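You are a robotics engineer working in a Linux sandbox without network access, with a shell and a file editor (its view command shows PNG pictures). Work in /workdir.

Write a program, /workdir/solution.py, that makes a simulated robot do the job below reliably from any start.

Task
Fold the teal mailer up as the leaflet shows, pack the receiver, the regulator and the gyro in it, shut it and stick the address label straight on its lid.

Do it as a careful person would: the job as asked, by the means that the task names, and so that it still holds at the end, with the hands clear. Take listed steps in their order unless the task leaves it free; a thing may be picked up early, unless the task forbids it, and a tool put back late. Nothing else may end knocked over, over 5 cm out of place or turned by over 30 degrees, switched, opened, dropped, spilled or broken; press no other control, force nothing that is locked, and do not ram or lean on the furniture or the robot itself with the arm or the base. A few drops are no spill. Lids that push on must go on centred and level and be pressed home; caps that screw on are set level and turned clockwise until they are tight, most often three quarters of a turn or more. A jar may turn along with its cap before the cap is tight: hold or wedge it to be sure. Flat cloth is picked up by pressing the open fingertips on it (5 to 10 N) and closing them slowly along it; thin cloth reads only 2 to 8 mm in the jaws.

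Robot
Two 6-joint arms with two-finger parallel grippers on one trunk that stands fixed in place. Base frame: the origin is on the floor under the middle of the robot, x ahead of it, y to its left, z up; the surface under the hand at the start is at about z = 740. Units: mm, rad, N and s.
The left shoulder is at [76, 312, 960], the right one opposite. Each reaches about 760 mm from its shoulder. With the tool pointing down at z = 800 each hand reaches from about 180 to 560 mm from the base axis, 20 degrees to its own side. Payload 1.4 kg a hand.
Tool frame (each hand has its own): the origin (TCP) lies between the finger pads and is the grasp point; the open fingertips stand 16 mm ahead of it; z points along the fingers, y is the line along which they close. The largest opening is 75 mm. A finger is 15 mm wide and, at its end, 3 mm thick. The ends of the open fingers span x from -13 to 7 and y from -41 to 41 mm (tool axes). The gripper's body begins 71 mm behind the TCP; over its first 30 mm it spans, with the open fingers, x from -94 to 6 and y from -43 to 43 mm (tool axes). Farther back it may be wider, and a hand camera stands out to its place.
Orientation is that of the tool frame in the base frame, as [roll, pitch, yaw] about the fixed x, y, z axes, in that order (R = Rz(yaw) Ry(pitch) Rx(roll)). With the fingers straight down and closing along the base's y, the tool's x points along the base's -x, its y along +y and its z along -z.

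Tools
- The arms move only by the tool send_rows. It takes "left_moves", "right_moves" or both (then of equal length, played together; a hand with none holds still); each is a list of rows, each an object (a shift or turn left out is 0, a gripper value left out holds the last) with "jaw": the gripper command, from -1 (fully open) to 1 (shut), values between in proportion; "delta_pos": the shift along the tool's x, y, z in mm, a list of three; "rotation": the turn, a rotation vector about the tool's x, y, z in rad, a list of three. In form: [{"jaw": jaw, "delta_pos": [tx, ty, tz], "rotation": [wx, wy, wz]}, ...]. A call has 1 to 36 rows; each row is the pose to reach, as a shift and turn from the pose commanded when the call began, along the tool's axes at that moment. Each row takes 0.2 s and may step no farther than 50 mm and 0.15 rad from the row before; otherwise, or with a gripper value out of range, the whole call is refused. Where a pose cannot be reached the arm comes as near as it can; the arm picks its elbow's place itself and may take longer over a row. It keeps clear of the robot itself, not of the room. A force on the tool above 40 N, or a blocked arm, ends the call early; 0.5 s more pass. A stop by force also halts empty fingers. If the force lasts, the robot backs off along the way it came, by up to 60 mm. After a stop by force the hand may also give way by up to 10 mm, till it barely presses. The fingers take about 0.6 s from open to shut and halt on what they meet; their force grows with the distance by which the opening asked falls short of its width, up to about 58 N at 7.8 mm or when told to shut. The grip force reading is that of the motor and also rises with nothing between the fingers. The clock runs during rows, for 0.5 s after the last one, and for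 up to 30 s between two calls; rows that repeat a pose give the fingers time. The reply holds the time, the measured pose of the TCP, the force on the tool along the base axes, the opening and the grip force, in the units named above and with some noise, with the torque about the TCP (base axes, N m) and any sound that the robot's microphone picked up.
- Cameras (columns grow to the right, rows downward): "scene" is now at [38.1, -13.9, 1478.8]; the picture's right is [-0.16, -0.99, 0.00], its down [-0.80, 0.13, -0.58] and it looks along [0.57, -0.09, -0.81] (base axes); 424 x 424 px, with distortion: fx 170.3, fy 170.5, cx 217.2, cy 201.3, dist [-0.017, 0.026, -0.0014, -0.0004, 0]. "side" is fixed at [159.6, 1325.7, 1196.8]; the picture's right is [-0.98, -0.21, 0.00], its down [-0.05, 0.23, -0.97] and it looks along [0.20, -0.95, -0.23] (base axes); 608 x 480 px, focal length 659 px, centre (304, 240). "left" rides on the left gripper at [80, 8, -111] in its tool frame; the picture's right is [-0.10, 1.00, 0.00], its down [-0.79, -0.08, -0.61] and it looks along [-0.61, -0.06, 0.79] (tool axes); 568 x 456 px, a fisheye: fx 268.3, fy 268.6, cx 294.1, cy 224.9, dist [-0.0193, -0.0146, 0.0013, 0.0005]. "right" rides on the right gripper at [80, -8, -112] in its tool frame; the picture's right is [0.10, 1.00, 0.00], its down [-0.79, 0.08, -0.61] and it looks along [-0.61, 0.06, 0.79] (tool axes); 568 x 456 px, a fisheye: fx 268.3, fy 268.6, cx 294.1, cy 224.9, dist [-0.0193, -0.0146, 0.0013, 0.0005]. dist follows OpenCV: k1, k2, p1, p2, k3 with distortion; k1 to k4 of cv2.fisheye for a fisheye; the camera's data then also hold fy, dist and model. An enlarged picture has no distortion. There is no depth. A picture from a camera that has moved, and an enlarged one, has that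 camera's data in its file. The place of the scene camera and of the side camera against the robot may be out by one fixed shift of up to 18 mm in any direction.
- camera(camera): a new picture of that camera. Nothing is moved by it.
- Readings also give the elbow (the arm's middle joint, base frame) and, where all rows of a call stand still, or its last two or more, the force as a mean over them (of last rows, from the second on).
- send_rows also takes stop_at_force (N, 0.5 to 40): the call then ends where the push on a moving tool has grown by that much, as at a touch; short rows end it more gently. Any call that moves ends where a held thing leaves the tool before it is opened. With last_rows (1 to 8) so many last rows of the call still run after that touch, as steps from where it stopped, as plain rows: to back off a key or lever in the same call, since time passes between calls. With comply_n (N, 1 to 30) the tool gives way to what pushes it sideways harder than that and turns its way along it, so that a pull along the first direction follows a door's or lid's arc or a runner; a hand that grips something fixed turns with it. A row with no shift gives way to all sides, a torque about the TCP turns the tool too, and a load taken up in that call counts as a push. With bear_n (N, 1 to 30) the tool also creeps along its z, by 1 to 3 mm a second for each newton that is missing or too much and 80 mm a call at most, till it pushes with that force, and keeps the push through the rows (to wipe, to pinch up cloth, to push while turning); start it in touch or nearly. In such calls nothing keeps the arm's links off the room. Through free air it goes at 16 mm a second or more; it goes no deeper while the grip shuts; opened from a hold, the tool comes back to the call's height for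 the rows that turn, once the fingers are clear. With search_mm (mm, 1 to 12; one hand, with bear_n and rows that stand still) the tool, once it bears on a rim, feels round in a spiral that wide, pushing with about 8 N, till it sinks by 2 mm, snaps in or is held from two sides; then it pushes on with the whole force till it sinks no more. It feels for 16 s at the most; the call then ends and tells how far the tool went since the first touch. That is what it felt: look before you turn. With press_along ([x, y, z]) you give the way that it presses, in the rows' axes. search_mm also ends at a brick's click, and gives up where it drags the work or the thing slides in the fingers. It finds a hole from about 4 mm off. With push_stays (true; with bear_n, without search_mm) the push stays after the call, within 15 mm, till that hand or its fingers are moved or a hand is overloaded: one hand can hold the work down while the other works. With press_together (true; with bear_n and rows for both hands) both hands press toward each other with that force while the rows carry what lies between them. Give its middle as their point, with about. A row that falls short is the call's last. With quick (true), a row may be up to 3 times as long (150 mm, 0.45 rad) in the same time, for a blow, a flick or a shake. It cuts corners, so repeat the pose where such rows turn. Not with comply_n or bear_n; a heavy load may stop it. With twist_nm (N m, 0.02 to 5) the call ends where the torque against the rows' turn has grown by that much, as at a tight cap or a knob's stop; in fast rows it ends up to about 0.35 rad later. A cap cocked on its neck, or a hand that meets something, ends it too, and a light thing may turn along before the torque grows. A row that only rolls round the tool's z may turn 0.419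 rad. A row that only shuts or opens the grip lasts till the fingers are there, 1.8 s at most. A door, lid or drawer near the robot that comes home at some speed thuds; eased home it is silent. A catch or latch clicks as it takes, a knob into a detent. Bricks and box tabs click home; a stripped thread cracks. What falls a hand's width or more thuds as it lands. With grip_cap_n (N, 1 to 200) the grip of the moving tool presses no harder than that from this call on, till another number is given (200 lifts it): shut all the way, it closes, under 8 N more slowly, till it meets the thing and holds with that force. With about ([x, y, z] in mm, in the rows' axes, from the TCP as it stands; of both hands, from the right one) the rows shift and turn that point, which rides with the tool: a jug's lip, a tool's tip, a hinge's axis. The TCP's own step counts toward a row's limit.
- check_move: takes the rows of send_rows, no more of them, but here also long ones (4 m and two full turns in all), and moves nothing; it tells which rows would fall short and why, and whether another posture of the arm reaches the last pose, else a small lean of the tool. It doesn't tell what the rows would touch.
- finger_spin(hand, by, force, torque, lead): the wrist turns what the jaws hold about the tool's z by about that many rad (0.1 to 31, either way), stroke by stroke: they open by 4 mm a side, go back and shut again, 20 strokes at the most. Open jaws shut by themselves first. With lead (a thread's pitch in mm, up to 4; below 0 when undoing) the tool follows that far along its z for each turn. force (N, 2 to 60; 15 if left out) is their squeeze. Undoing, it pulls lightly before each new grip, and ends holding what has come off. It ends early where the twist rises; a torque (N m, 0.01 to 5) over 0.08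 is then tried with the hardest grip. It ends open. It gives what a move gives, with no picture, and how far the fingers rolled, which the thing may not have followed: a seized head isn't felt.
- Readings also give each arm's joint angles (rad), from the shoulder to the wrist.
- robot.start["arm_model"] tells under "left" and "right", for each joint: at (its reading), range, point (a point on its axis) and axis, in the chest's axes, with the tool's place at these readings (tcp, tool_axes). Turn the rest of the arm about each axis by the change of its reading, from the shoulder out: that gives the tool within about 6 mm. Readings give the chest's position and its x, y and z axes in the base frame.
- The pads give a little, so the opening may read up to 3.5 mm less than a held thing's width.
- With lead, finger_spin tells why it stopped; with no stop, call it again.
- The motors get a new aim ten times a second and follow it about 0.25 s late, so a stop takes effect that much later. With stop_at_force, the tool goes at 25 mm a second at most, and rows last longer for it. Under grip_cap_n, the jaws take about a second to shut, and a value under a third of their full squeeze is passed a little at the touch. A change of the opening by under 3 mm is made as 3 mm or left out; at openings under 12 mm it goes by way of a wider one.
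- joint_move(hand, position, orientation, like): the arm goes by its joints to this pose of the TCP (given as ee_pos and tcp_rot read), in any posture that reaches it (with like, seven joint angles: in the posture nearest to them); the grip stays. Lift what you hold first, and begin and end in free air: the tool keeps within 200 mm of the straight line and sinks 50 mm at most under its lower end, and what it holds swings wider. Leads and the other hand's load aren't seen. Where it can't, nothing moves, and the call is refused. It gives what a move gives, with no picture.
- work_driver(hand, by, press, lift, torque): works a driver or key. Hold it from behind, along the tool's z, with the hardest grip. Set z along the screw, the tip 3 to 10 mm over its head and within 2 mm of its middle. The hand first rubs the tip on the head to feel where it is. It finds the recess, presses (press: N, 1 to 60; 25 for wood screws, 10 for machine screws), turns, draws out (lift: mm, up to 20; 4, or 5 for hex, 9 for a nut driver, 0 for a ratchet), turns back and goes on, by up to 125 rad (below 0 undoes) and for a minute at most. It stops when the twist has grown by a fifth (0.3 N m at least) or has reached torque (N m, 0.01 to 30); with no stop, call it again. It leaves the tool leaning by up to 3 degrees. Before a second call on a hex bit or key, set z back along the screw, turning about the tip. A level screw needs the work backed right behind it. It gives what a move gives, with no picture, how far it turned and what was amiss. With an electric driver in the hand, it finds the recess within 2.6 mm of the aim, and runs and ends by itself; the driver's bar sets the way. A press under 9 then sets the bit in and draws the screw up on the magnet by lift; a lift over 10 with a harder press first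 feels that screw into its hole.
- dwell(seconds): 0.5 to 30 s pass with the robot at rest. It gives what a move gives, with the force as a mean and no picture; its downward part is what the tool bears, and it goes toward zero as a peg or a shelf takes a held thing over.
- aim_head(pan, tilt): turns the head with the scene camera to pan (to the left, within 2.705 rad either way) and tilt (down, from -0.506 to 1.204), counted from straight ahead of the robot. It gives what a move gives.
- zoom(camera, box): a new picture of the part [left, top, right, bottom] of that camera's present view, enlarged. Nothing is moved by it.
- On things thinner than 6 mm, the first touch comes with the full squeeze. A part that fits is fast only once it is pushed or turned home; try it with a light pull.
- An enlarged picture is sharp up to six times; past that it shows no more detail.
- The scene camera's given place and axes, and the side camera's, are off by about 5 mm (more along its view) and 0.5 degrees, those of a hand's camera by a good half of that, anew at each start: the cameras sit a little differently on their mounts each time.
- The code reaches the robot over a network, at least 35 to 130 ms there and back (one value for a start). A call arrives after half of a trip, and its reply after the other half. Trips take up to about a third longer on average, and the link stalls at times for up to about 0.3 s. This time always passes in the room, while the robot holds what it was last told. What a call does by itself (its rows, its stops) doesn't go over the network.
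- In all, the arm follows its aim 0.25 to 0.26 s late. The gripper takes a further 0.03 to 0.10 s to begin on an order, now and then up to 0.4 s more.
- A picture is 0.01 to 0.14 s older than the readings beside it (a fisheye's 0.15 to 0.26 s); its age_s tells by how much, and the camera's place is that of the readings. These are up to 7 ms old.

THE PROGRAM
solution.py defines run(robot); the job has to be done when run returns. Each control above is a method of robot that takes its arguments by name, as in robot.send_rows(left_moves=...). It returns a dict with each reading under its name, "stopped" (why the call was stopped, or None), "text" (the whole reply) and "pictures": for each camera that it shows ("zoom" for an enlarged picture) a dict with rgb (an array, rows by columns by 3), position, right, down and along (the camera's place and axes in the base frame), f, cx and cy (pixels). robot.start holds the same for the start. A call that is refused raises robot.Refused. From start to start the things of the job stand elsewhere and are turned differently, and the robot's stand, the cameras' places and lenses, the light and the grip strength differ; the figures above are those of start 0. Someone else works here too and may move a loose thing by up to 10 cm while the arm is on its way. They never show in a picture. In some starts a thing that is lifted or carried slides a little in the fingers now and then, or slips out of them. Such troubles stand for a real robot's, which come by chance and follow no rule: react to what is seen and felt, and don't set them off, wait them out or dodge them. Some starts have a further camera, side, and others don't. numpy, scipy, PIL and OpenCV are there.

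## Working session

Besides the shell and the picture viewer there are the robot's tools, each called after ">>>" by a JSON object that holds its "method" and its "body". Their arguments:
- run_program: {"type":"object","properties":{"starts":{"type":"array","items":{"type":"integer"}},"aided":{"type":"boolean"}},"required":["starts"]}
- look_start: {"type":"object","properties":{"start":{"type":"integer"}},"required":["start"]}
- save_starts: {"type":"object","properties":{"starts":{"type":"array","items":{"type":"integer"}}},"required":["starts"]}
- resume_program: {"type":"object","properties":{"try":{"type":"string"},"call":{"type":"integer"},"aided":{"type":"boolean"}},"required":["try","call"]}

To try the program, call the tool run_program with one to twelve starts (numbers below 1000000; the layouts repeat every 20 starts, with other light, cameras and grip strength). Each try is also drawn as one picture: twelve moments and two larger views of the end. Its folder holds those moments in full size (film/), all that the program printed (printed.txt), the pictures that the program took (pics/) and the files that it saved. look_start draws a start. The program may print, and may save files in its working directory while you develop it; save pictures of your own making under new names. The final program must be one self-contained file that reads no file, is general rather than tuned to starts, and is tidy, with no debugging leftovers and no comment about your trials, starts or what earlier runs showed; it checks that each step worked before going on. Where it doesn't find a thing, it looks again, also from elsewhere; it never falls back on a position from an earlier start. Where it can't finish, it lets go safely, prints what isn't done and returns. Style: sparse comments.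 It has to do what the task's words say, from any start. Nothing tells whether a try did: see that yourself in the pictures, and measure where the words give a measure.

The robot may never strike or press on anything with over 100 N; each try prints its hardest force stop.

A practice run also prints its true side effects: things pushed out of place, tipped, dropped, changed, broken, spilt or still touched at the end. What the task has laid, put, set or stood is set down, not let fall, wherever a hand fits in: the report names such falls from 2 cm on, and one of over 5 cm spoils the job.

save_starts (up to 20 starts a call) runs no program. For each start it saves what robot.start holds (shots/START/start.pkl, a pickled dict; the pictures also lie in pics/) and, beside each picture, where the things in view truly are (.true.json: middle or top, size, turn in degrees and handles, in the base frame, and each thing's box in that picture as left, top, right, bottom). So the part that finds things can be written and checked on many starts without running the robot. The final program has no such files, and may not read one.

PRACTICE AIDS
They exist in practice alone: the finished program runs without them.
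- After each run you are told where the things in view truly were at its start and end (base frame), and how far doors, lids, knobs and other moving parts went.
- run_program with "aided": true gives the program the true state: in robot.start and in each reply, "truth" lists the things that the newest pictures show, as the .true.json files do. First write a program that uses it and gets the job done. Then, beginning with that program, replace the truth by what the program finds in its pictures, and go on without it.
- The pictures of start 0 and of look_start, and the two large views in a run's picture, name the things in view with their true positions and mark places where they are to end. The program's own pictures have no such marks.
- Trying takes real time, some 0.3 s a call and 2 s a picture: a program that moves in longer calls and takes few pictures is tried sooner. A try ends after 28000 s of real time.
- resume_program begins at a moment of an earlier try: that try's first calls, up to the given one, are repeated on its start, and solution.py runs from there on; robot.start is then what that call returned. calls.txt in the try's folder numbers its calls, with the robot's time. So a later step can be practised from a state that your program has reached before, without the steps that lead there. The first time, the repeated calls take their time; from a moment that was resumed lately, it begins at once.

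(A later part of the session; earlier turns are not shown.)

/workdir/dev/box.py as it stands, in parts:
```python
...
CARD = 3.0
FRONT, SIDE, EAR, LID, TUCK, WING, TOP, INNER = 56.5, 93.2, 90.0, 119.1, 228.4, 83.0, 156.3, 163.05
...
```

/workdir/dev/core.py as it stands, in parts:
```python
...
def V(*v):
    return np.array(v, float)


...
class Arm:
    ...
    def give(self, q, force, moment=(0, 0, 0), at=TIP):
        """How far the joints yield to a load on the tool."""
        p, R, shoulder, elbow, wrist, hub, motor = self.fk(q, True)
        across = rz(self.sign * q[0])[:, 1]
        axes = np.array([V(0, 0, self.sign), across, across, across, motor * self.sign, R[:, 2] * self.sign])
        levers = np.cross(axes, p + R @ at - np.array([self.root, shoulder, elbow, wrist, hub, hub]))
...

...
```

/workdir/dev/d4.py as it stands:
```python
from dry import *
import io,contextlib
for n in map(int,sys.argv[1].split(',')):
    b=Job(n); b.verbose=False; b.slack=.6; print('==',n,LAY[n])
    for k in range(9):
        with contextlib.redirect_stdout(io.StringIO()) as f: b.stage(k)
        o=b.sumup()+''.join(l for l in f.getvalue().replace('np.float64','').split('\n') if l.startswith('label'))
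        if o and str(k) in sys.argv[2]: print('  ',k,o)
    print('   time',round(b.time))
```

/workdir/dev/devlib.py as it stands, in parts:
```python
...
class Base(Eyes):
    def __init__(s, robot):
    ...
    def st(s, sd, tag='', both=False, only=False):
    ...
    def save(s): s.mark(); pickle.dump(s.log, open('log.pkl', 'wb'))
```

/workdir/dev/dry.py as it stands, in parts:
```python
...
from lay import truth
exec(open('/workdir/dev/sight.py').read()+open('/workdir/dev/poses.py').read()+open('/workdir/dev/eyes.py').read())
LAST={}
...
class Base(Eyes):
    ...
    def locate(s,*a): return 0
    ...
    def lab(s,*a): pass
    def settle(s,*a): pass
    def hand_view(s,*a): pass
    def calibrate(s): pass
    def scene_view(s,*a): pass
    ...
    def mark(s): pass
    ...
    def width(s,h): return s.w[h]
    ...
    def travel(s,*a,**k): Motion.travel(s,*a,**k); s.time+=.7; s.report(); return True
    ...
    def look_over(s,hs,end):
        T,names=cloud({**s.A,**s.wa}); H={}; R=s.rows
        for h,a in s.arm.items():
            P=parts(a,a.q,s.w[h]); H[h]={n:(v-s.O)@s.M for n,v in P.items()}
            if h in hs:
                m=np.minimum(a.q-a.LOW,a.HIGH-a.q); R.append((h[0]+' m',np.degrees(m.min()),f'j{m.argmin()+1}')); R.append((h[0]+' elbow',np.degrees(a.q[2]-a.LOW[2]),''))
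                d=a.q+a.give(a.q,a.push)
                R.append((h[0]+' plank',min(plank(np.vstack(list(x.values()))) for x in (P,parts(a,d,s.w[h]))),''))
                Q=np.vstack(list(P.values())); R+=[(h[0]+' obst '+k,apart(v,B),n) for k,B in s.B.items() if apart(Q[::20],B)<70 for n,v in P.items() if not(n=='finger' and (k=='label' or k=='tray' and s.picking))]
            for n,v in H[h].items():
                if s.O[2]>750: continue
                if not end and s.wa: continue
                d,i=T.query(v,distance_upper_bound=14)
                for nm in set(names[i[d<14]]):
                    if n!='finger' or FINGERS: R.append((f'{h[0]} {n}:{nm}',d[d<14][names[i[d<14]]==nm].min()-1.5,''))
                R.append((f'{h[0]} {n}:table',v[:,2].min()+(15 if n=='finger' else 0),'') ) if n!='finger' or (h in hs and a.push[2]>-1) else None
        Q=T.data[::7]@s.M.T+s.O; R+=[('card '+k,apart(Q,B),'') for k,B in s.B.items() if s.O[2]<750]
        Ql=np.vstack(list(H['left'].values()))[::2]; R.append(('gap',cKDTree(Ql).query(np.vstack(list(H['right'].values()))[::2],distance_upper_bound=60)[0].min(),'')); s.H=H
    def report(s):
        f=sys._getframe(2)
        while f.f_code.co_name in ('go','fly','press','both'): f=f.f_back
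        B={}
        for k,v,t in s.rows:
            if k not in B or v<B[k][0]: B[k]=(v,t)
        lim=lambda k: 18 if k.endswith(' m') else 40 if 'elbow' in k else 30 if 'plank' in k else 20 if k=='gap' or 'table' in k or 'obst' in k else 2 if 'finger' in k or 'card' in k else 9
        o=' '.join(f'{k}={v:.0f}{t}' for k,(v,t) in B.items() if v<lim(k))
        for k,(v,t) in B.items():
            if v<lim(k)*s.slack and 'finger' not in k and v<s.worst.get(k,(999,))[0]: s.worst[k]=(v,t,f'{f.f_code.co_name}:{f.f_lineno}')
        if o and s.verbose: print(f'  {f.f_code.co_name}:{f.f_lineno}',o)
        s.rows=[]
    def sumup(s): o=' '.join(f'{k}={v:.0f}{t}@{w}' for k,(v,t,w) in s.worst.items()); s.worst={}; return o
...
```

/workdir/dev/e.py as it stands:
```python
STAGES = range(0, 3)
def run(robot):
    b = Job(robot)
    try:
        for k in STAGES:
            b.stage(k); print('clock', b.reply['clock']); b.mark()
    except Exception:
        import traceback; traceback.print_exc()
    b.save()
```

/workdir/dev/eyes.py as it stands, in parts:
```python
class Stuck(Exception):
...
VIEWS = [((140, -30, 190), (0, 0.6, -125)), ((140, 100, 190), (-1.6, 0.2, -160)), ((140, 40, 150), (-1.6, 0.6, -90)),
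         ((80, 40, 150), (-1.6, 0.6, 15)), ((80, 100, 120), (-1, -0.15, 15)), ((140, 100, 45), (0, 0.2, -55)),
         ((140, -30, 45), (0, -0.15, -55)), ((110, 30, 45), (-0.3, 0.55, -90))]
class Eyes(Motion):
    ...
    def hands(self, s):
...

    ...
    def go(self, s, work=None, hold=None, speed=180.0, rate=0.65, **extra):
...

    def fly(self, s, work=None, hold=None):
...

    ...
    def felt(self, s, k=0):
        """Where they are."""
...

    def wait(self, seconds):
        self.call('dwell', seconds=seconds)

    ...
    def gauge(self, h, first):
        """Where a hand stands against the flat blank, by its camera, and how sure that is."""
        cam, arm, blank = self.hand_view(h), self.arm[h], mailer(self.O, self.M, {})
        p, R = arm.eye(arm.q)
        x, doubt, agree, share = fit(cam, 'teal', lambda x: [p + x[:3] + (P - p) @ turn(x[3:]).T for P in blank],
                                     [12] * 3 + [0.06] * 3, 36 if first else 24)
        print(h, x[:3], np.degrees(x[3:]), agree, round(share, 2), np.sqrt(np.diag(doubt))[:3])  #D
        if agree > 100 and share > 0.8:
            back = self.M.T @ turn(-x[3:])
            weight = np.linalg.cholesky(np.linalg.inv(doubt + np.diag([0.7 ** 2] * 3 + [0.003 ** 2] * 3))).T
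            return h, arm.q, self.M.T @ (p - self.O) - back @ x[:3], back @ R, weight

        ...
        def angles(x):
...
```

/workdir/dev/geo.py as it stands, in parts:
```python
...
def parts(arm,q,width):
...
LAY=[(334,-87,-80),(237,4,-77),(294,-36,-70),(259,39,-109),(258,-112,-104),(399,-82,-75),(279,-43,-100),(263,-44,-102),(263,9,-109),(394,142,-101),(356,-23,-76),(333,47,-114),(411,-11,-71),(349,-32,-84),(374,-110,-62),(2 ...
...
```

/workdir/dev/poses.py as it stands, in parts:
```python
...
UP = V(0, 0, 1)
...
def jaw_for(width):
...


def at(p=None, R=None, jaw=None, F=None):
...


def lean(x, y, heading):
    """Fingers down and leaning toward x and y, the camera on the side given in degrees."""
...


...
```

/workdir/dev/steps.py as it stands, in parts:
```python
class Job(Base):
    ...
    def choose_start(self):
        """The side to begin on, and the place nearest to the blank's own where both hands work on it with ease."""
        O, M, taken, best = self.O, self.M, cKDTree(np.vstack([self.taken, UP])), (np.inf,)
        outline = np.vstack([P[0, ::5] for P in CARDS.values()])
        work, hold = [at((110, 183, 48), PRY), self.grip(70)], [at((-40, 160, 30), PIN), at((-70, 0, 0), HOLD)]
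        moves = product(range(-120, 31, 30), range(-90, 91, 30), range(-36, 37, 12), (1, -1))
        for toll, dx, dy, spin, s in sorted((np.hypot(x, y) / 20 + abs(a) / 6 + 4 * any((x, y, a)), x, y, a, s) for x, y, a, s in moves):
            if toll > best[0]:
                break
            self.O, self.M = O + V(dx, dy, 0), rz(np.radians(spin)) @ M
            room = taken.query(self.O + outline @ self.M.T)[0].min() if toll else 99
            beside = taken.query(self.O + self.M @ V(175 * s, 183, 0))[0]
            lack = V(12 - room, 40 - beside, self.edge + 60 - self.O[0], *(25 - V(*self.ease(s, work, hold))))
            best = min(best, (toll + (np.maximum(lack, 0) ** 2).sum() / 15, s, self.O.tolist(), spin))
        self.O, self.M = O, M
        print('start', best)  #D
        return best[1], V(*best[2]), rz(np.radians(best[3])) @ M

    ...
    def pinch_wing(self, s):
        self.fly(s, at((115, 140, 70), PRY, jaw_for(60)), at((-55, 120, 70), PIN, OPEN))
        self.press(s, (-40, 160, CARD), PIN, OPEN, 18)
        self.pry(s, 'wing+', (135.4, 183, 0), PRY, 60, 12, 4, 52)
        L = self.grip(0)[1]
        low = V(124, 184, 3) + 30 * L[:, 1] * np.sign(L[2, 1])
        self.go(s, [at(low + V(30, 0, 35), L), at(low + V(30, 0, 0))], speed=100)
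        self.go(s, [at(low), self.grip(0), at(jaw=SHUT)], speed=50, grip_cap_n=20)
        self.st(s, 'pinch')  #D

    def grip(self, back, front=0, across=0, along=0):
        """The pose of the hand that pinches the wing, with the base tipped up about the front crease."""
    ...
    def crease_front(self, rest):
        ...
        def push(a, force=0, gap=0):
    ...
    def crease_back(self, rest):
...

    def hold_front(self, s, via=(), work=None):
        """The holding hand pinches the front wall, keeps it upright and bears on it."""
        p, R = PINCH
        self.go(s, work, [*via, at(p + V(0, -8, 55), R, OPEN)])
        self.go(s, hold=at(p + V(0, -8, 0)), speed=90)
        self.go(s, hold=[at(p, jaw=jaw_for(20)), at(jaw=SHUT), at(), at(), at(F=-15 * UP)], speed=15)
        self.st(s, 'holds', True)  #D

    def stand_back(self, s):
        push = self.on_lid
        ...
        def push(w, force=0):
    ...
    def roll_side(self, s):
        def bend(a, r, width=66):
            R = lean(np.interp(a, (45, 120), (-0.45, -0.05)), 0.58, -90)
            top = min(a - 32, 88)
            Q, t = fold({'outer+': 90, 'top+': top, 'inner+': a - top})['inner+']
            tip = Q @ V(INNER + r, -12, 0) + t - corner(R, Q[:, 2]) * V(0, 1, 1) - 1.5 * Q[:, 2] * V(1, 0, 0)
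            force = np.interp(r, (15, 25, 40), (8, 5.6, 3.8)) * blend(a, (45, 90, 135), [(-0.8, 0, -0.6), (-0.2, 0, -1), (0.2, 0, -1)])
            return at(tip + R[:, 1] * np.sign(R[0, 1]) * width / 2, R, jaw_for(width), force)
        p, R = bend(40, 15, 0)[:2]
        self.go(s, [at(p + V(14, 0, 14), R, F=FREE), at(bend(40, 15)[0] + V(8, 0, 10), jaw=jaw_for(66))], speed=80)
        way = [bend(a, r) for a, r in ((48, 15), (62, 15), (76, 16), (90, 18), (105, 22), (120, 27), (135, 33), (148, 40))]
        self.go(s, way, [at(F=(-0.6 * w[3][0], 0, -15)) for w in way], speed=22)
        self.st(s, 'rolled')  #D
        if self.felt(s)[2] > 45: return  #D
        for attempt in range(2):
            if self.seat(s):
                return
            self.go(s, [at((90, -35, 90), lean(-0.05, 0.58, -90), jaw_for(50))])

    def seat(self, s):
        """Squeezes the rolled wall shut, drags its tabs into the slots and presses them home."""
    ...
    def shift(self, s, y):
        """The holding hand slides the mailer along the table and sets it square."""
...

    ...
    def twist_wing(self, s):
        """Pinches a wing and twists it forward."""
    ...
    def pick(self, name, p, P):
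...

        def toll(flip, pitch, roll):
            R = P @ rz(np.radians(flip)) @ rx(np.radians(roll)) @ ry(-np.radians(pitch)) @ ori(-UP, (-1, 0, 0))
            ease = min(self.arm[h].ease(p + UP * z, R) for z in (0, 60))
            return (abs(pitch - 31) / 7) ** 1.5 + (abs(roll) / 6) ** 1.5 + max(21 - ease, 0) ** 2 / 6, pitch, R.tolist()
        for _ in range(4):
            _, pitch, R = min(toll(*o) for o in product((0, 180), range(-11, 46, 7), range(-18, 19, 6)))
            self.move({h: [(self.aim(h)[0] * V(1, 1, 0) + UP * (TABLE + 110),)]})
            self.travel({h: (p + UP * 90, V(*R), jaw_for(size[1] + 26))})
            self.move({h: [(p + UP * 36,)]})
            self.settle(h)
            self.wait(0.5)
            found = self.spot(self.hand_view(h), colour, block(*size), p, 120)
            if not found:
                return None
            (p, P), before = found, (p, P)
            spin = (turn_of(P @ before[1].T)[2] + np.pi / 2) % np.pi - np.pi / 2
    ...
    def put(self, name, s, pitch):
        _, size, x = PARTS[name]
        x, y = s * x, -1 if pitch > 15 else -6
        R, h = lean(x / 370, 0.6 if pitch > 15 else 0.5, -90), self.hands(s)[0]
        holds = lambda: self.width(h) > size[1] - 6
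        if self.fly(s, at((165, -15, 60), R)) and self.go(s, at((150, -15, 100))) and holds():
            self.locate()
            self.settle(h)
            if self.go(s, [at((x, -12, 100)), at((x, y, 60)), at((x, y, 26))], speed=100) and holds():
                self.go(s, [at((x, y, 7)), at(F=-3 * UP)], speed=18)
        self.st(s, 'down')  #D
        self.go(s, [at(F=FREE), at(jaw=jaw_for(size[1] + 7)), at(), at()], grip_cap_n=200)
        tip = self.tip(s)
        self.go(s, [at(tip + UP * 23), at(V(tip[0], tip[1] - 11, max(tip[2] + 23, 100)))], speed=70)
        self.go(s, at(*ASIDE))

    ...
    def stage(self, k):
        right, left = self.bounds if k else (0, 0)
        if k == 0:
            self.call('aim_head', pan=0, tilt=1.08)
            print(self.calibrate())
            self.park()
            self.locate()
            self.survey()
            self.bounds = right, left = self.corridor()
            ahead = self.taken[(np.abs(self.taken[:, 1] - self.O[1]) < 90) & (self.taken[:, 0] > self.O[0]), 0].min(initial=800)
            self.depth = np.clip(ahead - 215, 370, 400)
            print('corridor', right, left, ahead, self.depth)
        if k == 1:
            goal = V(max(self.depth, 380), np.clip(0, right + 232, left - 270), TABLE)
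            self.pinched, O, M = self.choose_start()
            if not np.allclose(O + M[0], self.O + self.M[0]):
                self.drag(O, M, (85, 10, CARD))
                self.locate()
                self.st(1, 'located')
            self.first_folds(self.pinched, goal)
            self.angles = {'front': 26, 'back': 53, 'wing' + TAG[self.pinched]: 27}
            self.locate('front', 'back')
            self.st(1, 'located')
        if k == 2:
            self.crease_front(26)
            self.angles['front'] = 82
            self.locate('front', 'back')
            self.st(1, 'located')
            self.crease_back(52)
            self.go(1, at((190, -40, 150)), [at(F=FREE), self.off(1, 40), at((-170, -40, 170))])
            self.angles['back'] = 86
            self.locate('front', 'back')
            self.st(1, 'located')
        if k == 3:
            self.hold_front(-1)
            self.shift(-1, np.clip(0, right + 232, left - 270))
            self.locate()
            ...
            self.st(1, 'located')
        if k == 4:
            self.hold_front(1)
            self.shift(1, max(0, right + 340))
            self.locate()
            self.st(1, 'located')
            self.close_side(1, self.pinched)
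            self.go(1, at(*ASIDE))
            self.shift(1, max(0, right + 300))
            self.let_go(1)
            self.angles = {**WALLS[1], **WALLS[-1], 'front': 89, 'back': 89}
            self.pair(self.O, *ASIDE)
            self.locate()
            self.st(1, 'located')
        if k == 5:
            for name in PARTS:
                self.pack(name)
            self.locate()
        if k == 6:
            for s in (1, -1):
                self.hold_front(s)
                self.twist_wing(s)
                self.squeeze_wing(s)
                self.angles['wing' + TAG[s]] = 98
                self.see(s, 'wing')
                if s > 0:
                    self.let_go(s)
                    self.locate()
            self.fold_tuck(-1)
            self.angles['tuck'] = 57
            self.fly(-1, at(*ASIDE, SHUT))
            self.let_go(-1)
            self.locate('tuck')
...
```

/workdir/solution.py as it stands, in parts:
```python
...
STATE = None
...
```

```bash
cd /workdir; python3 - <<'E'
import re
s=open('dev/dry.py').read()
s=s.replace("""        Ql=np.vstack(list(H['left'].values()))[::2];""","""        C={h:np.vstack(list(parts(a,a.q+a.give(a.q,a.push),s.w[h]).values())) for h,a in s.arm.items()}; R.append(('cgap',cKDTree(C['left'][::2]).query(C['right'][::2],distance_upper_bound=60)[0].min(),''))
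        Ql=np.vstack(list(H['left'].values()))[::2];""")
s=s.replace("30 if 'plank' in k else","30 if 'plank' in k else 40 if k=='cgap' else")
open('dev/dry.py','w').write(s)
E
cat dev/d3.py; (python3 dev/d4.py 1,4,9 12345678 & python3 dev/d4.py 14,18,6 12345678 > /tmp/o2; wait; cat /tmp/o2) 2>&1 | cut -c1-330
```

```text
from dry import *
import time
for n in map(int,sys.argv[1].split(',')):
    b=Job(n); b.verbose=False; b.slack=.8; b.park(); b.survey(); r,l=b.corridor(); y=np.clip(0,r+232,l-270); x=np.clip(b.O[0]+135,385,400); b.worst={}; t=time.time()
    print(n,LAY[n],r,l,y,end=' '); s,O,M=b.choose_start(); t=time.time()-t; LAST.clear()
    if np.abs(O-b.O).max()+np.abs(M-b.M).max()>0: b.drag(O,M)
    b.first_folds(s,V(x,y,740)); print('    %.1fs'%t,b.sumup())
== 1 (237, 4, -77)
   1 cgap=22@pry:26
   3 l body:tuck=4@flatten_wing:199
   6 l m=4j4@fold_tuck:305
   7 l body:lid=5@shut_lid:354
   8 l plank=10@take_label:523 l obst feeder=5finger@take_label:524label ((0.6666666666666666), -1, 50, 35, 0)
   time 653
== 4 (258, -112, -104)
   1 cgap=17@pry:26 l plank=16@break_front:111
   2 r m=11j4@crease_back:172
   4 r body:tuck=4@flatten_wing:199 r plank=13@seat:263
   6 l m=3j4@fold_tuck:305
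   7 l body:lid=5@shut_lid:354
   8 r plank=10@take_label:523 r obst feeder=6finger@take_label:524 r m=-2j3@stick_label:544label ((0.0), 1, 30, 35, 0)
   time 640
== 9 (394, 142, -101)
   1 cgap=3@pry:26
   3 l body:tuck=4@flatten_wing:199
   5 l body:wing-=2@put:439
   6 l m=3j4@fold_tuck:302
   7 l m=10j4@shut_lid:352 l body:lid=5@shut_lid:354
   8 r obst feeder=6finger@take_label:524 r m=0j6@stick_label:532label ((0.0), 1, 30, 35, 0)
   time 656
== 14 (374, -110, -62)
   1 cgap=7@pry:26
   3 l body:tuck=4@flatten_wing:199
   5 l cam:wing-=-0@put:439 l cam:tuck=5@pick:416 l cam:lid=-0@put:439 l body:wing-=1@put:439
   6 l m=7j4@fold_tuck:305
   7 l body:lid=5@shut_lid:354
   8 r obst feeder=6finger@take_label:524 r m=3j3@stick_label:544label ((0.0), 1, 30, 35, 0)
   time 648
== 18 (311, -14, -72)
   1 cgap=20@pry:26
   3 l body:tuck=4@flatten_wing:199
   6 l m=6j4@fold_tuck:305
   7 l body:lid=5@shut_lid:354
   8 r plank=17@take_label:519 r obst feeder=6finger@take_label:524 r m=4j6@stick_label:532label ((0.0), 1, 30, 35, 0)
   time 640
== 6 (279, -43, -100)
   1 cgap=12@pry:26
   3 l body:tuck=4@flatten_wing:199
   5 l body:wing-=4@put:439
   6 l m=7j4@fold_tuck:305
   7 l body:lid=5@shut_lid:354
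   8 r plank=10@take_label:524 r obst feeder=7finger@take_label:524 r m=1j6@stick_label:532label ((0.6635181047156358), 1, 20, 35, 0)
   time 646
```

```bash
cd /workdir; sed -i 's/self.press(s, (-40, 160, CARD), PIN, OPEN, 18)/self.press(s, (-68, 165, CARD), PIN, OPEN, 18)/; s/at((-55, 120, 70), PIN, OPEN)/at((-80, 125, 70), PIN, OPEN)/; s/at((-40, 160, 30), PIN)/at((-68, 165, 30), PIN)/' dev/steps.py
cat > dev/d4.py <<'E'
from dry import *
import io,contextlib
for n in map(int,sys.argv[1].split(',')):
    b=Job(n); b.verbose=False; b.slack=.6; print('==',n,LAY[n],end=' ')
    for k in range(int(max(sys.argv[2]))+1):
        with contextlib.redirect_stdout(io.StringIO()) as f: b.stage(k)
        o=b.sumup()+''.join(l for l in f.getvalue().replace('np.float64','').split('\n') if l.startswith('label'))
        if o and str(k) in sys.argv[2]: print('  ',k,o)
    print('   time',round(b.time))
E
cat > d4 <<'E'
#!/bin/bash
cd /workdir; (python3 dev/d4.py 0,1,2,3,4,5,6,7,8,9 $1 > /tmp/o1 & python3 dev/d4.py 10,11,12,13,14,15,16,17,18,19 $1 > /tmp/o2; wait; cat /tmp/o1 /tmp/o2) 2>&1 | grep -v '^   time' | cut -c1-260
E
chmod +x d4; ./d4 1
```

```text
== 0 (334, -87, -80)    1 cgap=23@pry:26
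== 1 (237, 4, -77)    time 80
== 2 (294, -36, -70)    1 r plank=16@break_front:111
== 3 (259, 39, -109)    1 l plank=17@break_front:111
== 4 (258, -112, -104)    1 l plank=16@break_front:111
== 5 (399, -82, -75)    1 cgap=22@pry:26
== 6 (279, -43, -100)    time 79
== 7 (263, -44, -102)    1 r plank=11@lift_lid:91
== 8 (263, 9, -109)    time 79
== 9 (394, 142, -101)    time 92
== 10 (356, -23, -76)    time 89
== 11 (333, 47, -114)    time 79
== 12 (411, -11, -71)    time 90
== 13 (349, -32, -84)    time 78
== 14 (374, -110, -62)    1 cgap=20@pry:26
== 15 (257, -3, -98)    1 r plank=16@break_front:111
== 16 (277, -100, -113)    time 80
== 17 (348, -40, -73)    time 91
== 18 (311, -14, -72)    time 79
== 19 (281, 49, -76)    time 79
```

```bash
cd /workdir; grep -l "\] (11" runs/*/printed.txt | tail -8; for f in $(grep -l "\] (11" runs/0[0-7]*_start18/printed.txt | tail -2); do echo $f; grep -B3 -A8 "\] (8" $f | cut -c1-200; done; sed -n 160,205p dev/steps_old.py
```

```text
runs/052_start18/printed.txt
runs/079_start1/printed.txt
runs/052_start18/printed.txt
[38] tuck  r 62,-75,131 d -6,11,6 F -1,2,0 box 0,0,2 0 Rw=30 L=7
[39] wall  r 41,19,45 d -4,4,3 F 1,-2,5 box 0,0,1 0 B=135 L=2 Rw=30 F=77
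[40] (8, np.float64(145.0))  r 41,13,40 d 0,5,4 F -3,4,7 box 0,0,1 0 B=140 Rbe=-6 L=2 Rw=30 Lbe=-6 F=77
[41] (11, np.float64(150.0))  r 41,10,36 d 0,2,2 F -1,5,12 box 0,0,1 0 B=143 Rbe=-12 L=2 Rw=30 F=77 Lbe=-12
[43] over  r 41,10,36 d 0,-1,-2 F 0,3,7 box 0,0,1 0 B=144 Rbe=-19 L=2 Rw=30 F=76 Lbe=-19
[44] free  r 157,107,174 d -1,2,2 F -1,-3,1 box 0,0,2 0 Rw=30 Lbe=-6 Rbe=-6
[45] look  r 157,107,174 d -1,2,2 F -1,-3,1 box 0,0,2 0 Rw=30 Lbe=-6 Rbe=-6
MARK 45
[48] holds  l 203,0,61 d 0,0,-1 F 0,-1,-1 w75 r -63,-62,30 d 5,4,5 F 2,0,15 w2 box 0,-2,2 0 F=87 Lbe=-6 Rbe=-6
[49] look  r 63,-62,30 d -5,4,5 F -2,0,15 w2 box 0,-2,2 0 F=87 Lbe=-6 Rbe=-6
MARK 49
        def push(a, force=0, gap=0):
            edge = folded('front', (34, -119.3, 0), {'front': a})
            face = folded('front', (34, -np.interp(a, (90, 135), (96, 104)), 0), {'front': a})
            tip = edge - UP * min(20, edge[2] - 8) if a < 85 else face
            way = V(-0.1, sind(max(a, 90)), min(cosd(a), 0.2 * cosd(a)))
            return at(tip + V(0, 37.5 - gap, 4), R, OPEN, force * way)
        start = push(rest, 0, 11)[0]
        self.press(1, (-55, 30, CARD), lean(0.55, 0, 180), jaw_for(30), 20, work=[at(start + UP * 60, R, OPEN), at(start + UP * 25)])
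        self.go(1, at(start), speed=40)
        angles = np.linspace(rest, 138, 11)
        force = np.interp(angles, (rest, 50, 80, 95, 120, 138), (1, 3, 4.2, 5.5, 6.5, 9))
        self.go(1, [push(*af) for af in zip(angles, force)], [at(F=(0, -0.3 * f, -20)) for f in force], speed=40)
        self.wait(3)
        self.st(1, 'over')  #D
        self.go(1, [push(120, 4), push(100, 1), push(84), push(68), at(push(68)[0] + V(30, 0, 60))], at(F=(0, 0, -20)), speed=90)
        self.st(1, 'free')  #D

    def on_lid(self, a, force=0, y=238, clear=0, drag=0):
        """The shut fingers behind the back wall or the lid, with the wall at this angle."""
        R = ori(blend(a, (50, 90, 122), [(-1, 0.45, -0.6), (-1, 0.1, -0.8), (-0.8, -0.2, -1)]), (0, -1, 0))
        panel = 'tuck' if y > TUCK else 'lid' if y > LID else 'back'
        p, R, jaw, F = behind(panel, (np.interp(y, (106, 238), (36, 56)), y), {'back': a}, R, force)
        return at(p + V(clear, 0, 0), R, jaw, F - drag * force * V(0, cosd(a), sind(a)))

    def crease_back(self, rest):
        push = self.on_lid
        self.press(1, (-203, 0, CARD), lean(0.55, 0, 180), OPEN, 18, [self.off(1, 28), at((-203, 0, 40))], work=[at((160, -20, 150)), push(75, clear=100)])
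        self.go(1, [push(rest - 9, clear=60), push(rest - 9)], speed=120)
        self.go(1, [push(a, np.interp(a, (rest, rest * 1.8), (0, 2.6))) for a in np.linspace(rest, 134, 10)], speed=110)
        self.st(1, 'tuck')  #D
        self.go(1, [push(133, 170 / (y - FRONT), y, drag=0.5) for y in (215, 185, 160, 135, 113)], speed=70)
        self.st(1, 'wall')  #D

        def bear(force):
            p = self.felt(1)
            a = np.degrees(np.arctan2(p[2] - CARD / 2, p[1] - FRONT))
            return a, at(p + V(0, -sind(a), cosd(a)) * 2, F=push(a, force, 113, drag=0.3)[3])
        for force in (8, 11, 13, 15, 17, 19, 20):
            self.go(1, bear(force)[1])
            self.st(1, (force, bear(0)[0].round()))  #D
            if bear(0)[0] > 148:
                break
        self.go(1, bear(9)[1])
        self.wait(3)
        self.st(1, 'over')  #D
        self.go(1, [push(135, 2, 113), push(122, 0, 160)] + [push(a) for a in (116, 104, 92, 79)] + [push(79, clear=100)], speed=140)
```

```bash
cd /workdir; ls runs/079_start1 runs/079_start1/film; cat runs/079_start1/calls.txt | sed -n 72,88p | cut -c1-150
```

```text
runs/079_start1:
calls.txt
film
film.png
log.pkl
pics
printed.txt
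solution.py
state39.pkl
state67.pkl
state86.pkl

runs/079_start1/film:
00_0s.png
01_13s.png
02_29s.png
03_40s.png
04_51s.png
05_63s.png
06_86s.png
07_100s.png
08_117s.png
09_135s.png
10_164s.png
11_182s.png
72 144.7 s dwell
73 147.4 s send_rows
74 147.5 s zoom
75 154.2 s send_rows
76 157.4 s send_rows
77 159.6 s send_rows
78 164.2 s send_rows
79 167.0 s send_rows
80 168.2 s send_rows
81 169.2 s send_rows
82 170.2 s send_rows
83 173.7 s dwell
84 178.1 s send_rows
85 181.5 s send_rows
86 181.6 s zoom
```

```bash
cd /workdir; python3 - <<'E'
s=open('dev/steps.py').read()
a=s.index("        self.go(1, [push(133, 170 / (y - FRONT)"); b=s.index("    def hold_front")
s=s[:a]+'''        self.go(1, [push(133, 170 / (y - FRONT), y, drag=0.5) for y in (215, 185, 150)], speed=70)
        self.st(1, 'wall')  #D
        for a, force in ((138, 4), (141, 5.5), (143, 7), (144, 8.5), (145, 10)):
            self.go(1, push(a + 2, force, 150, drag=0.15))
            p = self.felt(1)
            self.st(1, (force, round(np.degrees(np.arctan2(p[2] - CARD / 2, p[1] - FRONT)))))  #D
        self.wait(3)
        self.st(1, 'over')  #D
        self.go(1, [push(138, 2, 150), push(122, 0, 180)] + [push(a) for a in (116, 104, 92, 79)] + [push(79, clear=100)], speed=140)
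        self.st(1, 'free')  #D

'''+s[b:]
open('dev/steps.py','w').write(s)
s=open('dev/eyes.py').read()
s=s.replace("        print(h, x[:3], np.degrees(x[3:]), agree, round(share, 2), np.sqrt(np.diag(doubt))[:3])  #D\n","        if not (agree > 100 and share > 0.8): print(h, x[:3], np.degrees(x[3:]), agree, round(share, 2), np.sqrt(np.diag(doubt))[:3])  #D\n")
open('dev/eyes.py','w').write(s)
E
sed -i 's/^STAGES.*/STAGES = range(2, 3)/' dev/e.py; cat > mk <<'E'
#!/bin/bash
# mk exp.py [run call [start]]
cd /workdir; { cat dev/core.py dev/box.py dev/sight.py dev/poses.py dev/eyes.py; if [ -n "$2" ]; then echo "STATE = '$(base64 -w0 runs/$(printf %03d $2)_start${4:-*}/state$3.pkl)'"; else echo "STATE = None"; fi; cat dev/devlib.py dev/steps.py $1; } > solution.py; python3 -m py_compile solution.py
E
./mk dev/e.py 79 67 1
```

```text
(no output)
```

>>> {"method": "resume_program", "body": {"try": "079_start1", "call": 67, "aided": true}}

```text
start 1: the program crashed; ended at 128 s after 0 calls; force stops 0; side effects: none; picture: runs/080_start1/film.png
truly, at the start (base frame, mm): teal mailer middle [237.0, 4.0, 741.0], turned -77.0 degrees; receiver middle [443.0, 393.0, 752.0], turned 61.0 degrees; teal mailer inside top [241.0, 5.0, 743.0], turned -77.0 degrees; regulator middle [510.0, 360.0, 753.0], turned 68.0 degrees; gyro middle [376.0, 426.0, 752.0], turned 70.0 degrees; address label middle [278.0, -338.0, 815.0], turned -98.0 degrees; teal mailer back wall middle [323.0, 23.0, 741.0], turned to -0.0 degrees (shut 90.0, open 0.0); teal mailer right outer wall middle [264.0, -118.0, 741.0], turned to -0.0 degrees (shut 90.0, open 0.0); teal mailer right back ear middle [346.0, -89.0, 741.0], turned to 0.0 degrees (shut 90.0, open 0.0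); teal mailer right wall top middle [271.0, -152.0, 741.0], turned to 0.0 degrees (shut 90.0, open 0.0); teal mailer front wall middle [151.0, -15.0, 741.0], turned to -0.0 degrees (shut 90.0, open 0.0); teal mailer right front ear middle [177.0, -127.0, 741.0], turned to -0.0 degrees (shut 90.0, open 0.0); spares tray middle [443.0, 393.0, 746.0], turned 64.0 degrees; teal mailer lid middle [407.0, 42.0, 741.0], turned to -0.0 degrees (shut 90.0, open 0.0); teal mailer right inner wall middle [279.0, -185.0, 741.0], turned to 0.0 degrees (shut 90.0, open 0.0); teal mailer right lid wing middle [430.0, -60.0, 741.0], turned to 0.0 degrees (shut 90.0, open 0.0)
truly, at the end (base frame, mm): teal mailer middle [385.0, -16.0, 741.0], turned -86.0 degrees; receiver middle [443.0, 393.0, 752.0], turned 61.0 degrees; teal mailer inside top [389.0, -15.0, 743.0], turned -86.0 degrees; regulator middle [510.0, 360.0, 753.0], turned 68.0 degrees; gyro middle [376.0, 426.0, 752.0], turned 70.0 degrees; address label middle [278.0, -338.0, 815.0], turned -98.0 degrees; teal mailer left inner wall middle [371.0, 178.0, 742.0], turned to -0.0 degrees (shut 90.0, open 0.0); teal mailer right front ear middle [310.0, -136.0, 754.0], turned to 1.0 degrees (shut 90.0, open 0.0); teal mailer left wall top middle [374.0, 144.0, 742.0], turned to -0.0 degrees (shut 90.0, open 0.0); teal mailer left front ear middle [293.0, 93.0, 754.0], turned to 0.1 degrees (shut 90.0, open 0.0); teal mailer left outer wall middle [376.0, 109.0, 742.0], turned to 0.4 degrees (shut 90.0, open 0.0); teal mailer right wall top middle [396.0, -175.0, 742.0], turned to 0.5 degrees (shut 90.0, open 0.0); teal mailer right inner wall middle [399.0, -209.0, 743.0], turned to -0.0 degrees (shut 90.0, open 0.0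); teal mailer right outer wall middle [394.0, -140.0, 742.0], turned to 0.4 degrees (shut 90.0, open 0.0); teal mailer left back ear middle [455.0, 105.0, 762.0], turned to 0.1 degrees (shut 90.0, open 0.0); label feeder middle [325.0, -345.0, 777.0], turned -98.0 degrees
truly, parts that move: teal mailer back wall turns from 90 (shut) to 0 (open) degrees: -0 at the start, -0 to 91.9 on the way, 41.9 at the end; teal mailer right outer wall turns from 90 (shut) to 0 (open) degrees: -0 at the start, -0 to 2.3 on the way, 0.4 at the end; teal mailer right back ear turns from 90 (shut) to 0 (open) degrees: 0 at the start, -1 to 0.1 on the way, -0.9 at the end; teal mailer right wall top turns from 90 (shut) to 0 (open) degrees: 0 at the start, 0 to 0.5 on the way, 0.5 at the end; teal mailer front wall turns from 90 (shut) to 0 (open) degrees: -0 at the start, -0 to 60.1 on the way, 24.7 at the end; teal mailer right front ear turns from 90 (shut) to 0 (open) degrees: -0 at the start, -0 to 2.2 on the way, 1 at the end; teal mailer lid turns from 90 (shut) to 0 (open) degrees: -0 at the start, -0.5 to 9.2 on the way, 0.4 at the end; teal mailer right inner wall turns from 90 (shut) to 0 (open) degrees: 0 at the start, 0 to 0 on the way, -0 at the end
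Traceback (most recent call last):
  File "solution.py", line 1391, in run
    b = Job(robot)
  File "solution.py", line 725, in __init__
    super().__init__(robot)
    ~~~~~~~~~~~~~~~~^^^^^^^
  File "solution.py", line 560, in __init__
    cam, (p, R) = camera_of(robot.start['pictures'][h]), arm.read
                            ~~~~~~~~~~~~~~~~~~~~~~~^^^
KeyError: 'right'
```

```bash
cd /workdir; python3 - <<'E'
s=open('dev/devlib.py').read()
s=s.replace("        super().__init__(robot)\n","        (Motion if STATE else Eyes).__init__(s, robot)\n")
open('dev/devlib.py','w').write(s)
s=open('dev/steps.py').read()
s=s.replace("self.crease_front(26)","self.crease_front(self.angles['front'])").replace("self.crease_back(52)","self.crease_back(self.angles['back'])")
s=s.replace("self.angles = {'front': 26, 'back': 53,","self.angles = {'front': 26, 'back': 45,").replace("self.angles['front'] = 82","self.angles['front'] = 78")
open('dev/steps.py','w').write(s)
E
./mk dev/e.py 79 67 1
```

```text
(no output)
```

>>> {"method": "resume_program", "body": {"try": "079_start1", "call": 67, "aided": true}}

```text
start 1: the program ran to its end; ended at 183 s after 21 calls; force stops 0; side effects: none; picture: runs/081_start1/film.png
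truly, at the start (base frame, mm): teal mailer middle [237.0, 4.0, 741.0], turned -77.0 degrees; receiver middle [443.0, 393.0, 752.0], turned 61.0 degrees; teal mailer inside top [241.0, 5.0, 743.0], turned -77.0 degrees; regulator middle [510.0, 360.0, 753.0], turned 68.0 degrees; gyro middle [376.0, 426.0, 752.0], turned 70.0 degrees; address label middle [278.0, -338.0, 815.0], turned -98.0 degrees; teal mailer back wall middle [323.0, 23.0, 741.0], turned to -0.0 degrees (shut 90.0, open 0.0); teal mailer right outer wall middle [264.0, -118.0, 741.0], turned to -0.0 degrees (shut 90.0, open 0.0); teal mailer right back ear middle [346.0, -89.0, 741.0], turned to 0.0 degrees (shut 90.0, open 0.0); teal mailer right wall top middle [271.0, -152.0, 741.0], turned to 0.0 degrees (shut 90.0, open 0.0); teal mailer front wall middle [151.0, -15.0, 741.0], turned to -0.0 degrees (shut 90.0, open 0.0); teal mailer right front ear middle [177.0, -127.0, 741.0], turned to -0.0 degrees (shut 90.0, open 0.0); spares tray middle [443.0, 393.0, 746.0], turned 64.0 degrees; teal mailer lid middle [407.0, 42.0, 741.0], turned to -0.0 degrees (shut 90.0, open 0.0); teal mailer right inner wall middle [279.0, -185.0, 741.0], turned to 0.0 degrees (shut 90.0, open 0.0); teal mailer right lid wing middle [430.0, -60.0, 741.0], turned to 0.0 degrees (shut 90.0, open 0.0)
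truly, at the end (base frame, mm): teal mailer middle [385.0, -16.0, 742.0], turned -86.0 degrees; receiver middle [443.0, 393.0, 752.0], turned 61.0 degrees; teal mailer inside top [389.0, -16.0, 743.0], turned -86.0 degrees; regulator middle [510.0, 360.0, 753.0], turned 68.0 degrees; gyro middle [376.0, 426.0, 752.0], turned 70.0 degrees; address label middle [278.0, -338.0, 815.0], turned -98.0 degrees; teal mailer left lid wing middle [431.0, 91.0, 860.0], turned to 24.0 degrees (shut 90.0, open 0.0); teal mailer right lid wing middle [455.0, -116.0, 860.0], turned to 0.2 degrees (shut 90.0, open 0.0); teal mailer right front ear middle [324.0, -135.0, 769.0], turned to -1.1 degrees (shut 90.0, open 0.0); teal mailer right inner wall middle [399.0, -209.0, 742.0], turned to -0.1 degrees (shut 90.0, open 0.0); teal mailer left front ear middle [308.0, 94.0, 769.0], turned to -1.5 degrees (shut 90.0, open 0.0); teal mailer right wall top middle [396.0, -175.0, 742.0], turned to 0.3 degrees (shut 90.0, open 0.0); label feeder middle [325.0, -345.0, 777.0], turned -98.0 degrees; teal mailer right outer wall middle [394.0, -141.0, 742.0], turned to 0.0 degrees (shut 90.0, open 0.0); teal mailer left inner wall middle [371.0, 178.0, 742.0], turned to 0.4 degrees (shut 90.0, open 0.0); teal mailer left wall top middle [374.0, 144.0, 742.0], turned to -0.3 degrees (shut 90.0, open 0.0)
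truly, parts that move: teal mailer back wall turns from 90 (shut) to 0 (open) degrees: -0 at the start, -0 to 146.2 on the way, 146.2 at the end; teal mailer right outer wall turns from 90 (shut) to 0 (open) degrees: -0 at the start, -0 to 0.4 on the way, 0 at the end; teal mailer right back ear turns from 90 (shut) to 0 (open) degrees: 0 at the start, -22.5 to 0 on the way, -8.2 at the end; teal mailer right wall top turns from 90 (shut) to 0 (open) degrees: 0 at the start, 0 to 0.5 on the way, 0.3 at the end; teal mailer front wall turns from 90 (shut) to 0 (open) degrees: -0 at the start, -0 to 136.4 on the way, 66.3 at the end; teal mailer right front ear turns from 90 (shut) to 0 (open) degrees: -0 at the start, -3.6 to 1 on the way, -1.1 at the end; teal mailer lid turns from 90 (shut) to 0 (open) degrees: -0 at the start, -0.1 to 16.3 on the way, 4 at the end; teal mailer right inner wall turns from 90 (shut) to 0 (open) degrees: 0 at the start, -0.1 to 0 on the way, -0.1 at the end
[72] over  r 35,17,36 d -1,-2,2 F -1,-5,4 w75 box -1,1,1 -0 F=136 B=42 Lfe=-4 Rfe=-4
[73] free  r 63,-44,103 d 1,0,0 F -1,0,-2 w75 box -1,1,1 -0 B=42 F=78 Lw=31
  locate False [0.5 0.2] 0.1 {'front': 67, 'back': 41} 228 0.89
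[74] located  r 63,-44,103 d 1,0,0 F -1,0,-2 w75 box -1,0,1 -0 B=42 F=78 Lw=31
[78] tuck  r 60,-73,132 d -4,8,5 F 0,3,0 box -1,0,2 -0 L=6 Lw=30
[79] wall  r 45,-1,70 d -3,-1,4 F 1,-2,1 box -1,0,2 -0 L=4 B=131 F=77
[80] (4, 140)  r 46,-12,60 d -3,1,7 F 1,2,3 box -1,0,2 -0 L=10 B=138 Rbe=-3 F=77 Lbe=-2
[81] (5.5, 143)  r 46,-15,55 d -3,0,8 F 0,2,5 box -1,0,1 -0 L=13 B=140 F=76 Rbe=-6 Lbe=-6
[82] (7, 147)  r 46,-18,50 d -4,1,10 F 0,2,6 box -1,0,1 -0 L=16 B=142 F=73 Rbe=-10
[83] (8.5, 147)  r 46,-18,49 d -3,1,9 F -1,4,6 box -1,0,1 -0 L=14 B=143 F=72 Rbe=-13
[84] (10, 150)  r 46,-20,45 d -4,1,12 F -1,4,7 box -1,0,1 -0 L=16 B=144 F=67 Rbe=-17
[85] over  r 47,-21,45 d -4,3,13 F -1,5,5 box -1,0,1 -0 L=14 F=66 B=146 Rbe=-22
[86] free  r 156,110,176 d 0,0,0 F -1,-3,1 box -1,0,2 -0 Lbe=-8 Lw=24 Rbe=-8 L=4
  locate False [ 0.6 -0.3] -0.0 {'front': 67, 'back': 89} 367 0.92
[88] located  r 189,-40,151 d 1,0,-1 F 1,1,0 box -2,0,2 -0 Lw=24
clock 182.7
MARK 88
MARK 88
```

```bash
cd /workdir; python3 - <<'E'
s=open('dev/steps.py').read()
a=s.index("        self.go(1, [push(133, 170 / (y - FRONT)"); b=s.index("        self.wait(3)\n        self.st(1, 'over')  #D\n        self.go(1, [push(138, 2")
s=s[:a]+'''        self.go(1, [push(133, 170 / (y - FRONT), y, drag=0.5) for y in (215, 185, 160, 140)], speed=70)
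        self.st(1, 'wall')  #D
        for force in (7, 9.5, 11.5, 13.5):
            self.go(1, push(147, force, 140, drag=0.15), speed=25)
            _, y, z = self.felt(1)
            self.st(1, (force, round(np.degrees(np.arctan2(z - CARD / 2, y - FRONT)))))  #D
            if np.degrees(np.arctan2(z - CARD / 2, y - FRONT)) > 146:
                break
'''+s[b:]
s=s.replace("push(138, 2, 150), push(122, 0, 180)","push(138, 2, 140), push(122, 0, 175)")
s=s.replace("if self.fly(s, at((165, -15, 60), R)) and self.go(s, at((150, -15, 100))) and holds():","if self.fly(s, at((240, -45, 55), R)) and self.go(s, [at((165, -20, 60)), at((150, -15, 100))]) and holds():")
s=s.replace("self.travel({h: (p + UP * 90, V(*R)","self.travel({h: (p + UP * 70, V(*R)")
open('dev/steps.py','w').write(s)
E
./d4 5 | cut -c1-200
```

```text
== 0 (334, -87, -80)    time 432
== 1 (237, 4, -77)    time 442
== 2 (294, -36, -70)    5 l plank=12@put:434
== 3 (259, 39, -109)    5 l plank=17@put:434 l cam:wing-=2@put:434
== 4 (258, -112, -104)    5 l plank=14@put:434
== 5 (399, -82, -75)    5 l cam:wing-=-1@pick:425 l elbow=14@pick:411
== 6 (279, -43, -100)    time 438
== 7 (263, -44, -102)    5 l plank=8@put:434
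== 8 (263, 9, -109)    time 431
== 9 (394, 142, -101)    time 450
== 10 (356, -23, -76)    time 444
== 11 (333, 47, -114)    time 446
== 12 (411, -11, -71)    time 448
== 13 (349, -32, -84)    time 436
== 14 (374, -110, -62)    5 l cam:wing-=-1@put:434 l cam:lid=5@pick:411
== 15 (257, -3, -98)    5 l plank=8@put:434
== 16 (277, -100, -113)    5 l plank=17@pick:423
== 17 (348, -40, -73)    time 451
== 18 (311, -14, -72)    time 432
== 19 (281, 49, -76)    time 435
```

```bash
cd /workdir; python3 - <<'E'
s=open('dev/steps.py').read()
s=s.replace("at((240, -45, 55), R)","at((270, -15, 60), R)")
s=s.replace("self.shift(1, max(0, right + 300))","self.shift(1, max(min(0, left - 290), right + 300))")
open('dev/steps.py','w').write(s)
E
./d4 5678 | sed 's/l body:lid=5@shut_lid:[0-9]*//; s/label.*//; s/[lr] obst feeder=[0-9]finger@take_label:[0-9]*//' | grep -v '^ *[0-9] *$' | tr -d '\n' | sed 's/==/\n/g' | cut -c1-250
```

```text
 0 (334, -87, -80)    6 l m=9j4@fold_tuck:300   7 r m=9j4@shut_lid:347    8 r plank=13@take_
 1 (237, 4, -77)    6 l m=4j4@fold_tuck:300   8 l plank=10@take_
 2 (294, -36, -70)    6 l m=2j4@fold_tuck:300   8 l plank=7@take_
 3 (259, 39, -109)    6 l m=3j4@fold_tuck:300   8 l plank=10@take_
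 4 (258, -112, -104)    6 r m=-6j6@squeeze_wing:325 l m=10j4@fold_tuck:300   7 r m=3j4@shut_lid:347    8 r plank=10@take_
 5 (399, -82, -75)    5 l elbow=14@pick:411   6 r m=10j6@squeeze_wing:325 l m=9j4@fold_tuck:300   7 r m=8j4@shut_lid:347    8 r obst feeder=7finger@take_
 6 (279, -43, -100)    6 l m=7j4@fold_tuck:300   8 r plank=10@take_
 7 (263, -44, -102)    5 l plank=12@pick:423   6 l m=2j4@fold_tuck:300   8 l plank=5@take_
 8 (263, 9, -109)    6 l m=7j4@fold_tuck:300   8 r plank=10@take_
 9 (394, 142, -101)    6 l m=3j4@fold_tuck:297   7 l m=10j4@shut_lid:347    8 r obst feeder=6finger@take_
 10 (356, -23, -76)    6 l m=7j4@fold_tuck:300   8 r obst feeder=6finger@take_
 11 (333, 47, -114)    6 l m=6j4@fold_tuck:300   8 r plank=18@take_
 12 (411, -11, -71)    6 l m=6j4@fold_tuck:300   8 r obst feeder=6finger@take_
 13 (349, -32, -84)    6 l m=7j4@fold_tuck:300   8 l plank=11@take_
 14 (374, -110, -62)    5 l cam:wing-=2@put:434   6 r m=9j6@squeeze_wing:325 l m=10j4@fold_tuck:300   7 r m=7j4@shut_lid:347    8 r obst feeder=6finger@take_
 15 (257, -3, -98)    6 l m=1j4@fold_tuck:300   8 l plank=10@take_
 16 (277, -100, -113)    5 l plank=17@pick:423   6 r m=-1j6@squeeze_wing:325   7 r m=2j4@shut_lid:347    8 r plank=9@take_
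 17 (348, -40, -73)    6 r m=-1j6@squeeze_wing:325   7 r m=2j4@shut_lid:347    8 r plank=17@take_
 18 (311, -14, -72)    6 l m=6j4@fold_tuck:300   8 r plank=17@take_
 19 (281, 49, -76)    6 l m=4j4@fold_tuck:300   8 r plank=10@take_
```

```bash
cd /workdir; python3 - <<'E'
s=open('dev/steps.py').read()
s=s.replace("""                self.hold_front(s)
                self.twist_wing(s)""","""                self.hold_front(s)
                if s > 0 and self.O[1] < -15:
                    self.shift(s, max(0, right + 300))
                    self.locate()
                self.twist_wing(s)""")
open('dev/steps.py','w').write(s)
E
cat > dev/e.py <<'E'
STAGES = range(0, 9)
def run(robot):
    import sys
    out, sys.stdout = sys.stdout, open('out.txt', 'w')
    b = Job(robot)
    try:
        for k in STAGES:
            print('STAGE', k); b.stage(k); print('clock', b.reply['clock']); b.mark()
    except Exception as e:
        import traceback; traceback.print_exc(file=sys.stdout); print(k, repr(e), file=out)
    b.save(); sys.stdout.close(); sys.stdout = out
E
grep -n "pinch" runs/079_start*/printed.txt | head; python3 - <<'E'
import pickle,glob
for f,i in (('079_start1',47),('079_start4',47),('079_start9',53),('079_start14',47)):
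    L=pickle.load(open(f'/workdir/runs/{f}/log.pkl','rb')); print(f,[(L[j][2].get('left_gripper_width'),L[j][2].get('right_gripper_width'),L[j][2].get('left_grip_force'),L[j][2].get('right_grip_force')) for j in range(i,i+5)])
E
```

```text
runs/079_start1/printed.txt:26:[48] pinch  l 99,188,26 d 0,-2,-1 F 0,0,-2 w2 box -2,2,2 -1 Lw=55
runs/079_start14/printed.txt:27:[48] pinch  l 83,196,40 d 16,-9,-15 F -1,-1,0 box 3,1,2 -1 
runs/079_start4/printed.txt:27:[48] pinch  r 95,188,28 d 4,-1,-3 F 0,0,0 box -2,2,2 1 Rw=7
runs/079_start9/printed.txt:31:[54] pinch  l 92,179,32 d 7,7,-7 F 1,5,-2 box -2,-7,2 1 Lw=12
079_start1 [(2.5, 75.1, 19.5, 0.0), (2.5, 0.0, 19.9, 44.4), (2.5, 0.0, 19.6, 43.8), (2.5, 0.0, 20.0, 44.1), (2.5, 0.0, 19.7, 44.0)]
079_start4 [(74.7, 0.0, 0.0, 10.4), (0.0, 0.0, 42.7, 9.7), (0.0, 0.0, 42.3, 10.5), (0.0, 0.0, 42.1, 10.7), (0.0, 0.0, 42.2, 10.2)]
079_start9 [(0.0, 75.0, 0.1, 0.1), (0.0, 0.0, 0.1, 40.0), (0.0, 0.0, 0.0, 40.5), (0.0, 0.0, 0.1, 39.7), (0.0, 0.0, 0.0, 40.0)]
079_start14 [(0.3, 74.7, 0.0, 0.0), (0.3, 0.0, 0.2, 38.6), (0.3, 0.0, 0.0, 38.4), (0.3, 0.0, 0.1, 38.6), (0.3, 0.0, 0.1, 37.7)]
```

```bash
cd /workdir; python3 - <<'E'
s=open('dev/eyes.py').read()
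s=s.replace('''    pass


VIEWS''','''    pass


def need(done, trouble):
    if not done:
        raise Stuck(trouble)


VIEWS''')
s=s.replace('''    def wait(self''','''    def pinches(self, s, k=0):
        return 1.2 < self.width(self.hands(s)[k]) < 8

    def wait(self''')
open('dev/eyes.py','w').write(s)
s=open('dev/steps.py').read()
s=s.replace("""        self.st(s, 'pinch')  #D
""","""        self.st(s, 'pinch')  #D
        need(self.pinches(s), 'pinch missed')
""")
s=s.replace("""        self.st(s, 'holds', True)  #D
""","""        self.st(s, 'holds', True)  #D
        need(self.pinches(s, 1), 'front wall missed')
""")
s=s.replace("""        if self.felt(s)[2] > 45: return  #D
""","""        need(self.felt(s)[2] < 45, 'not rolled')
""")
s=s.replace("""            self.go(s, [at((90, -35, 90), lean(-0.05, 0.58, -90), jaw_for(50))])
""","""            self.go(s, [at((90, -35, 90), lean(-0.05, 0.58, -90), jaw_for(50))])
        need(False, 'not seated')
""")
s=s.replace("print(self.calibrate())","need(self.calibrate(), 'no calibration')")
s=s.replace("""            self.locate('front', 'back')
            self.st(1, 'located')
        if k == 2""","""            self.locate('front', 'back')
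            self.st(1, 'located')
            need(self.angles['front'] > 12 and self.angles['back'] > 25, 'creases')
        if k == 2""")
open('dev/steps.py','w').write(s)
s=open('dev/dry.py').read()
s=s.replace("    def settle(s,*a): pass\n","    def settle(s,*a): pass\n    def pinches(s,*a): return True\n").replace("def calibrate(s): pass","def calibrate(s): return True")
open('dev/dry.py','w').write(s)
E
python3 dev/d4.py 18 8; ./mk dev/e.py
```

```text
== 18 (311, -14, -72)    8 r plank=17@take_label:519 r obst feeder=6finger@take_label:524 r m=4j6@stick_label:532label ((0.0), 1, 30, 35, 0)
   time 635
```

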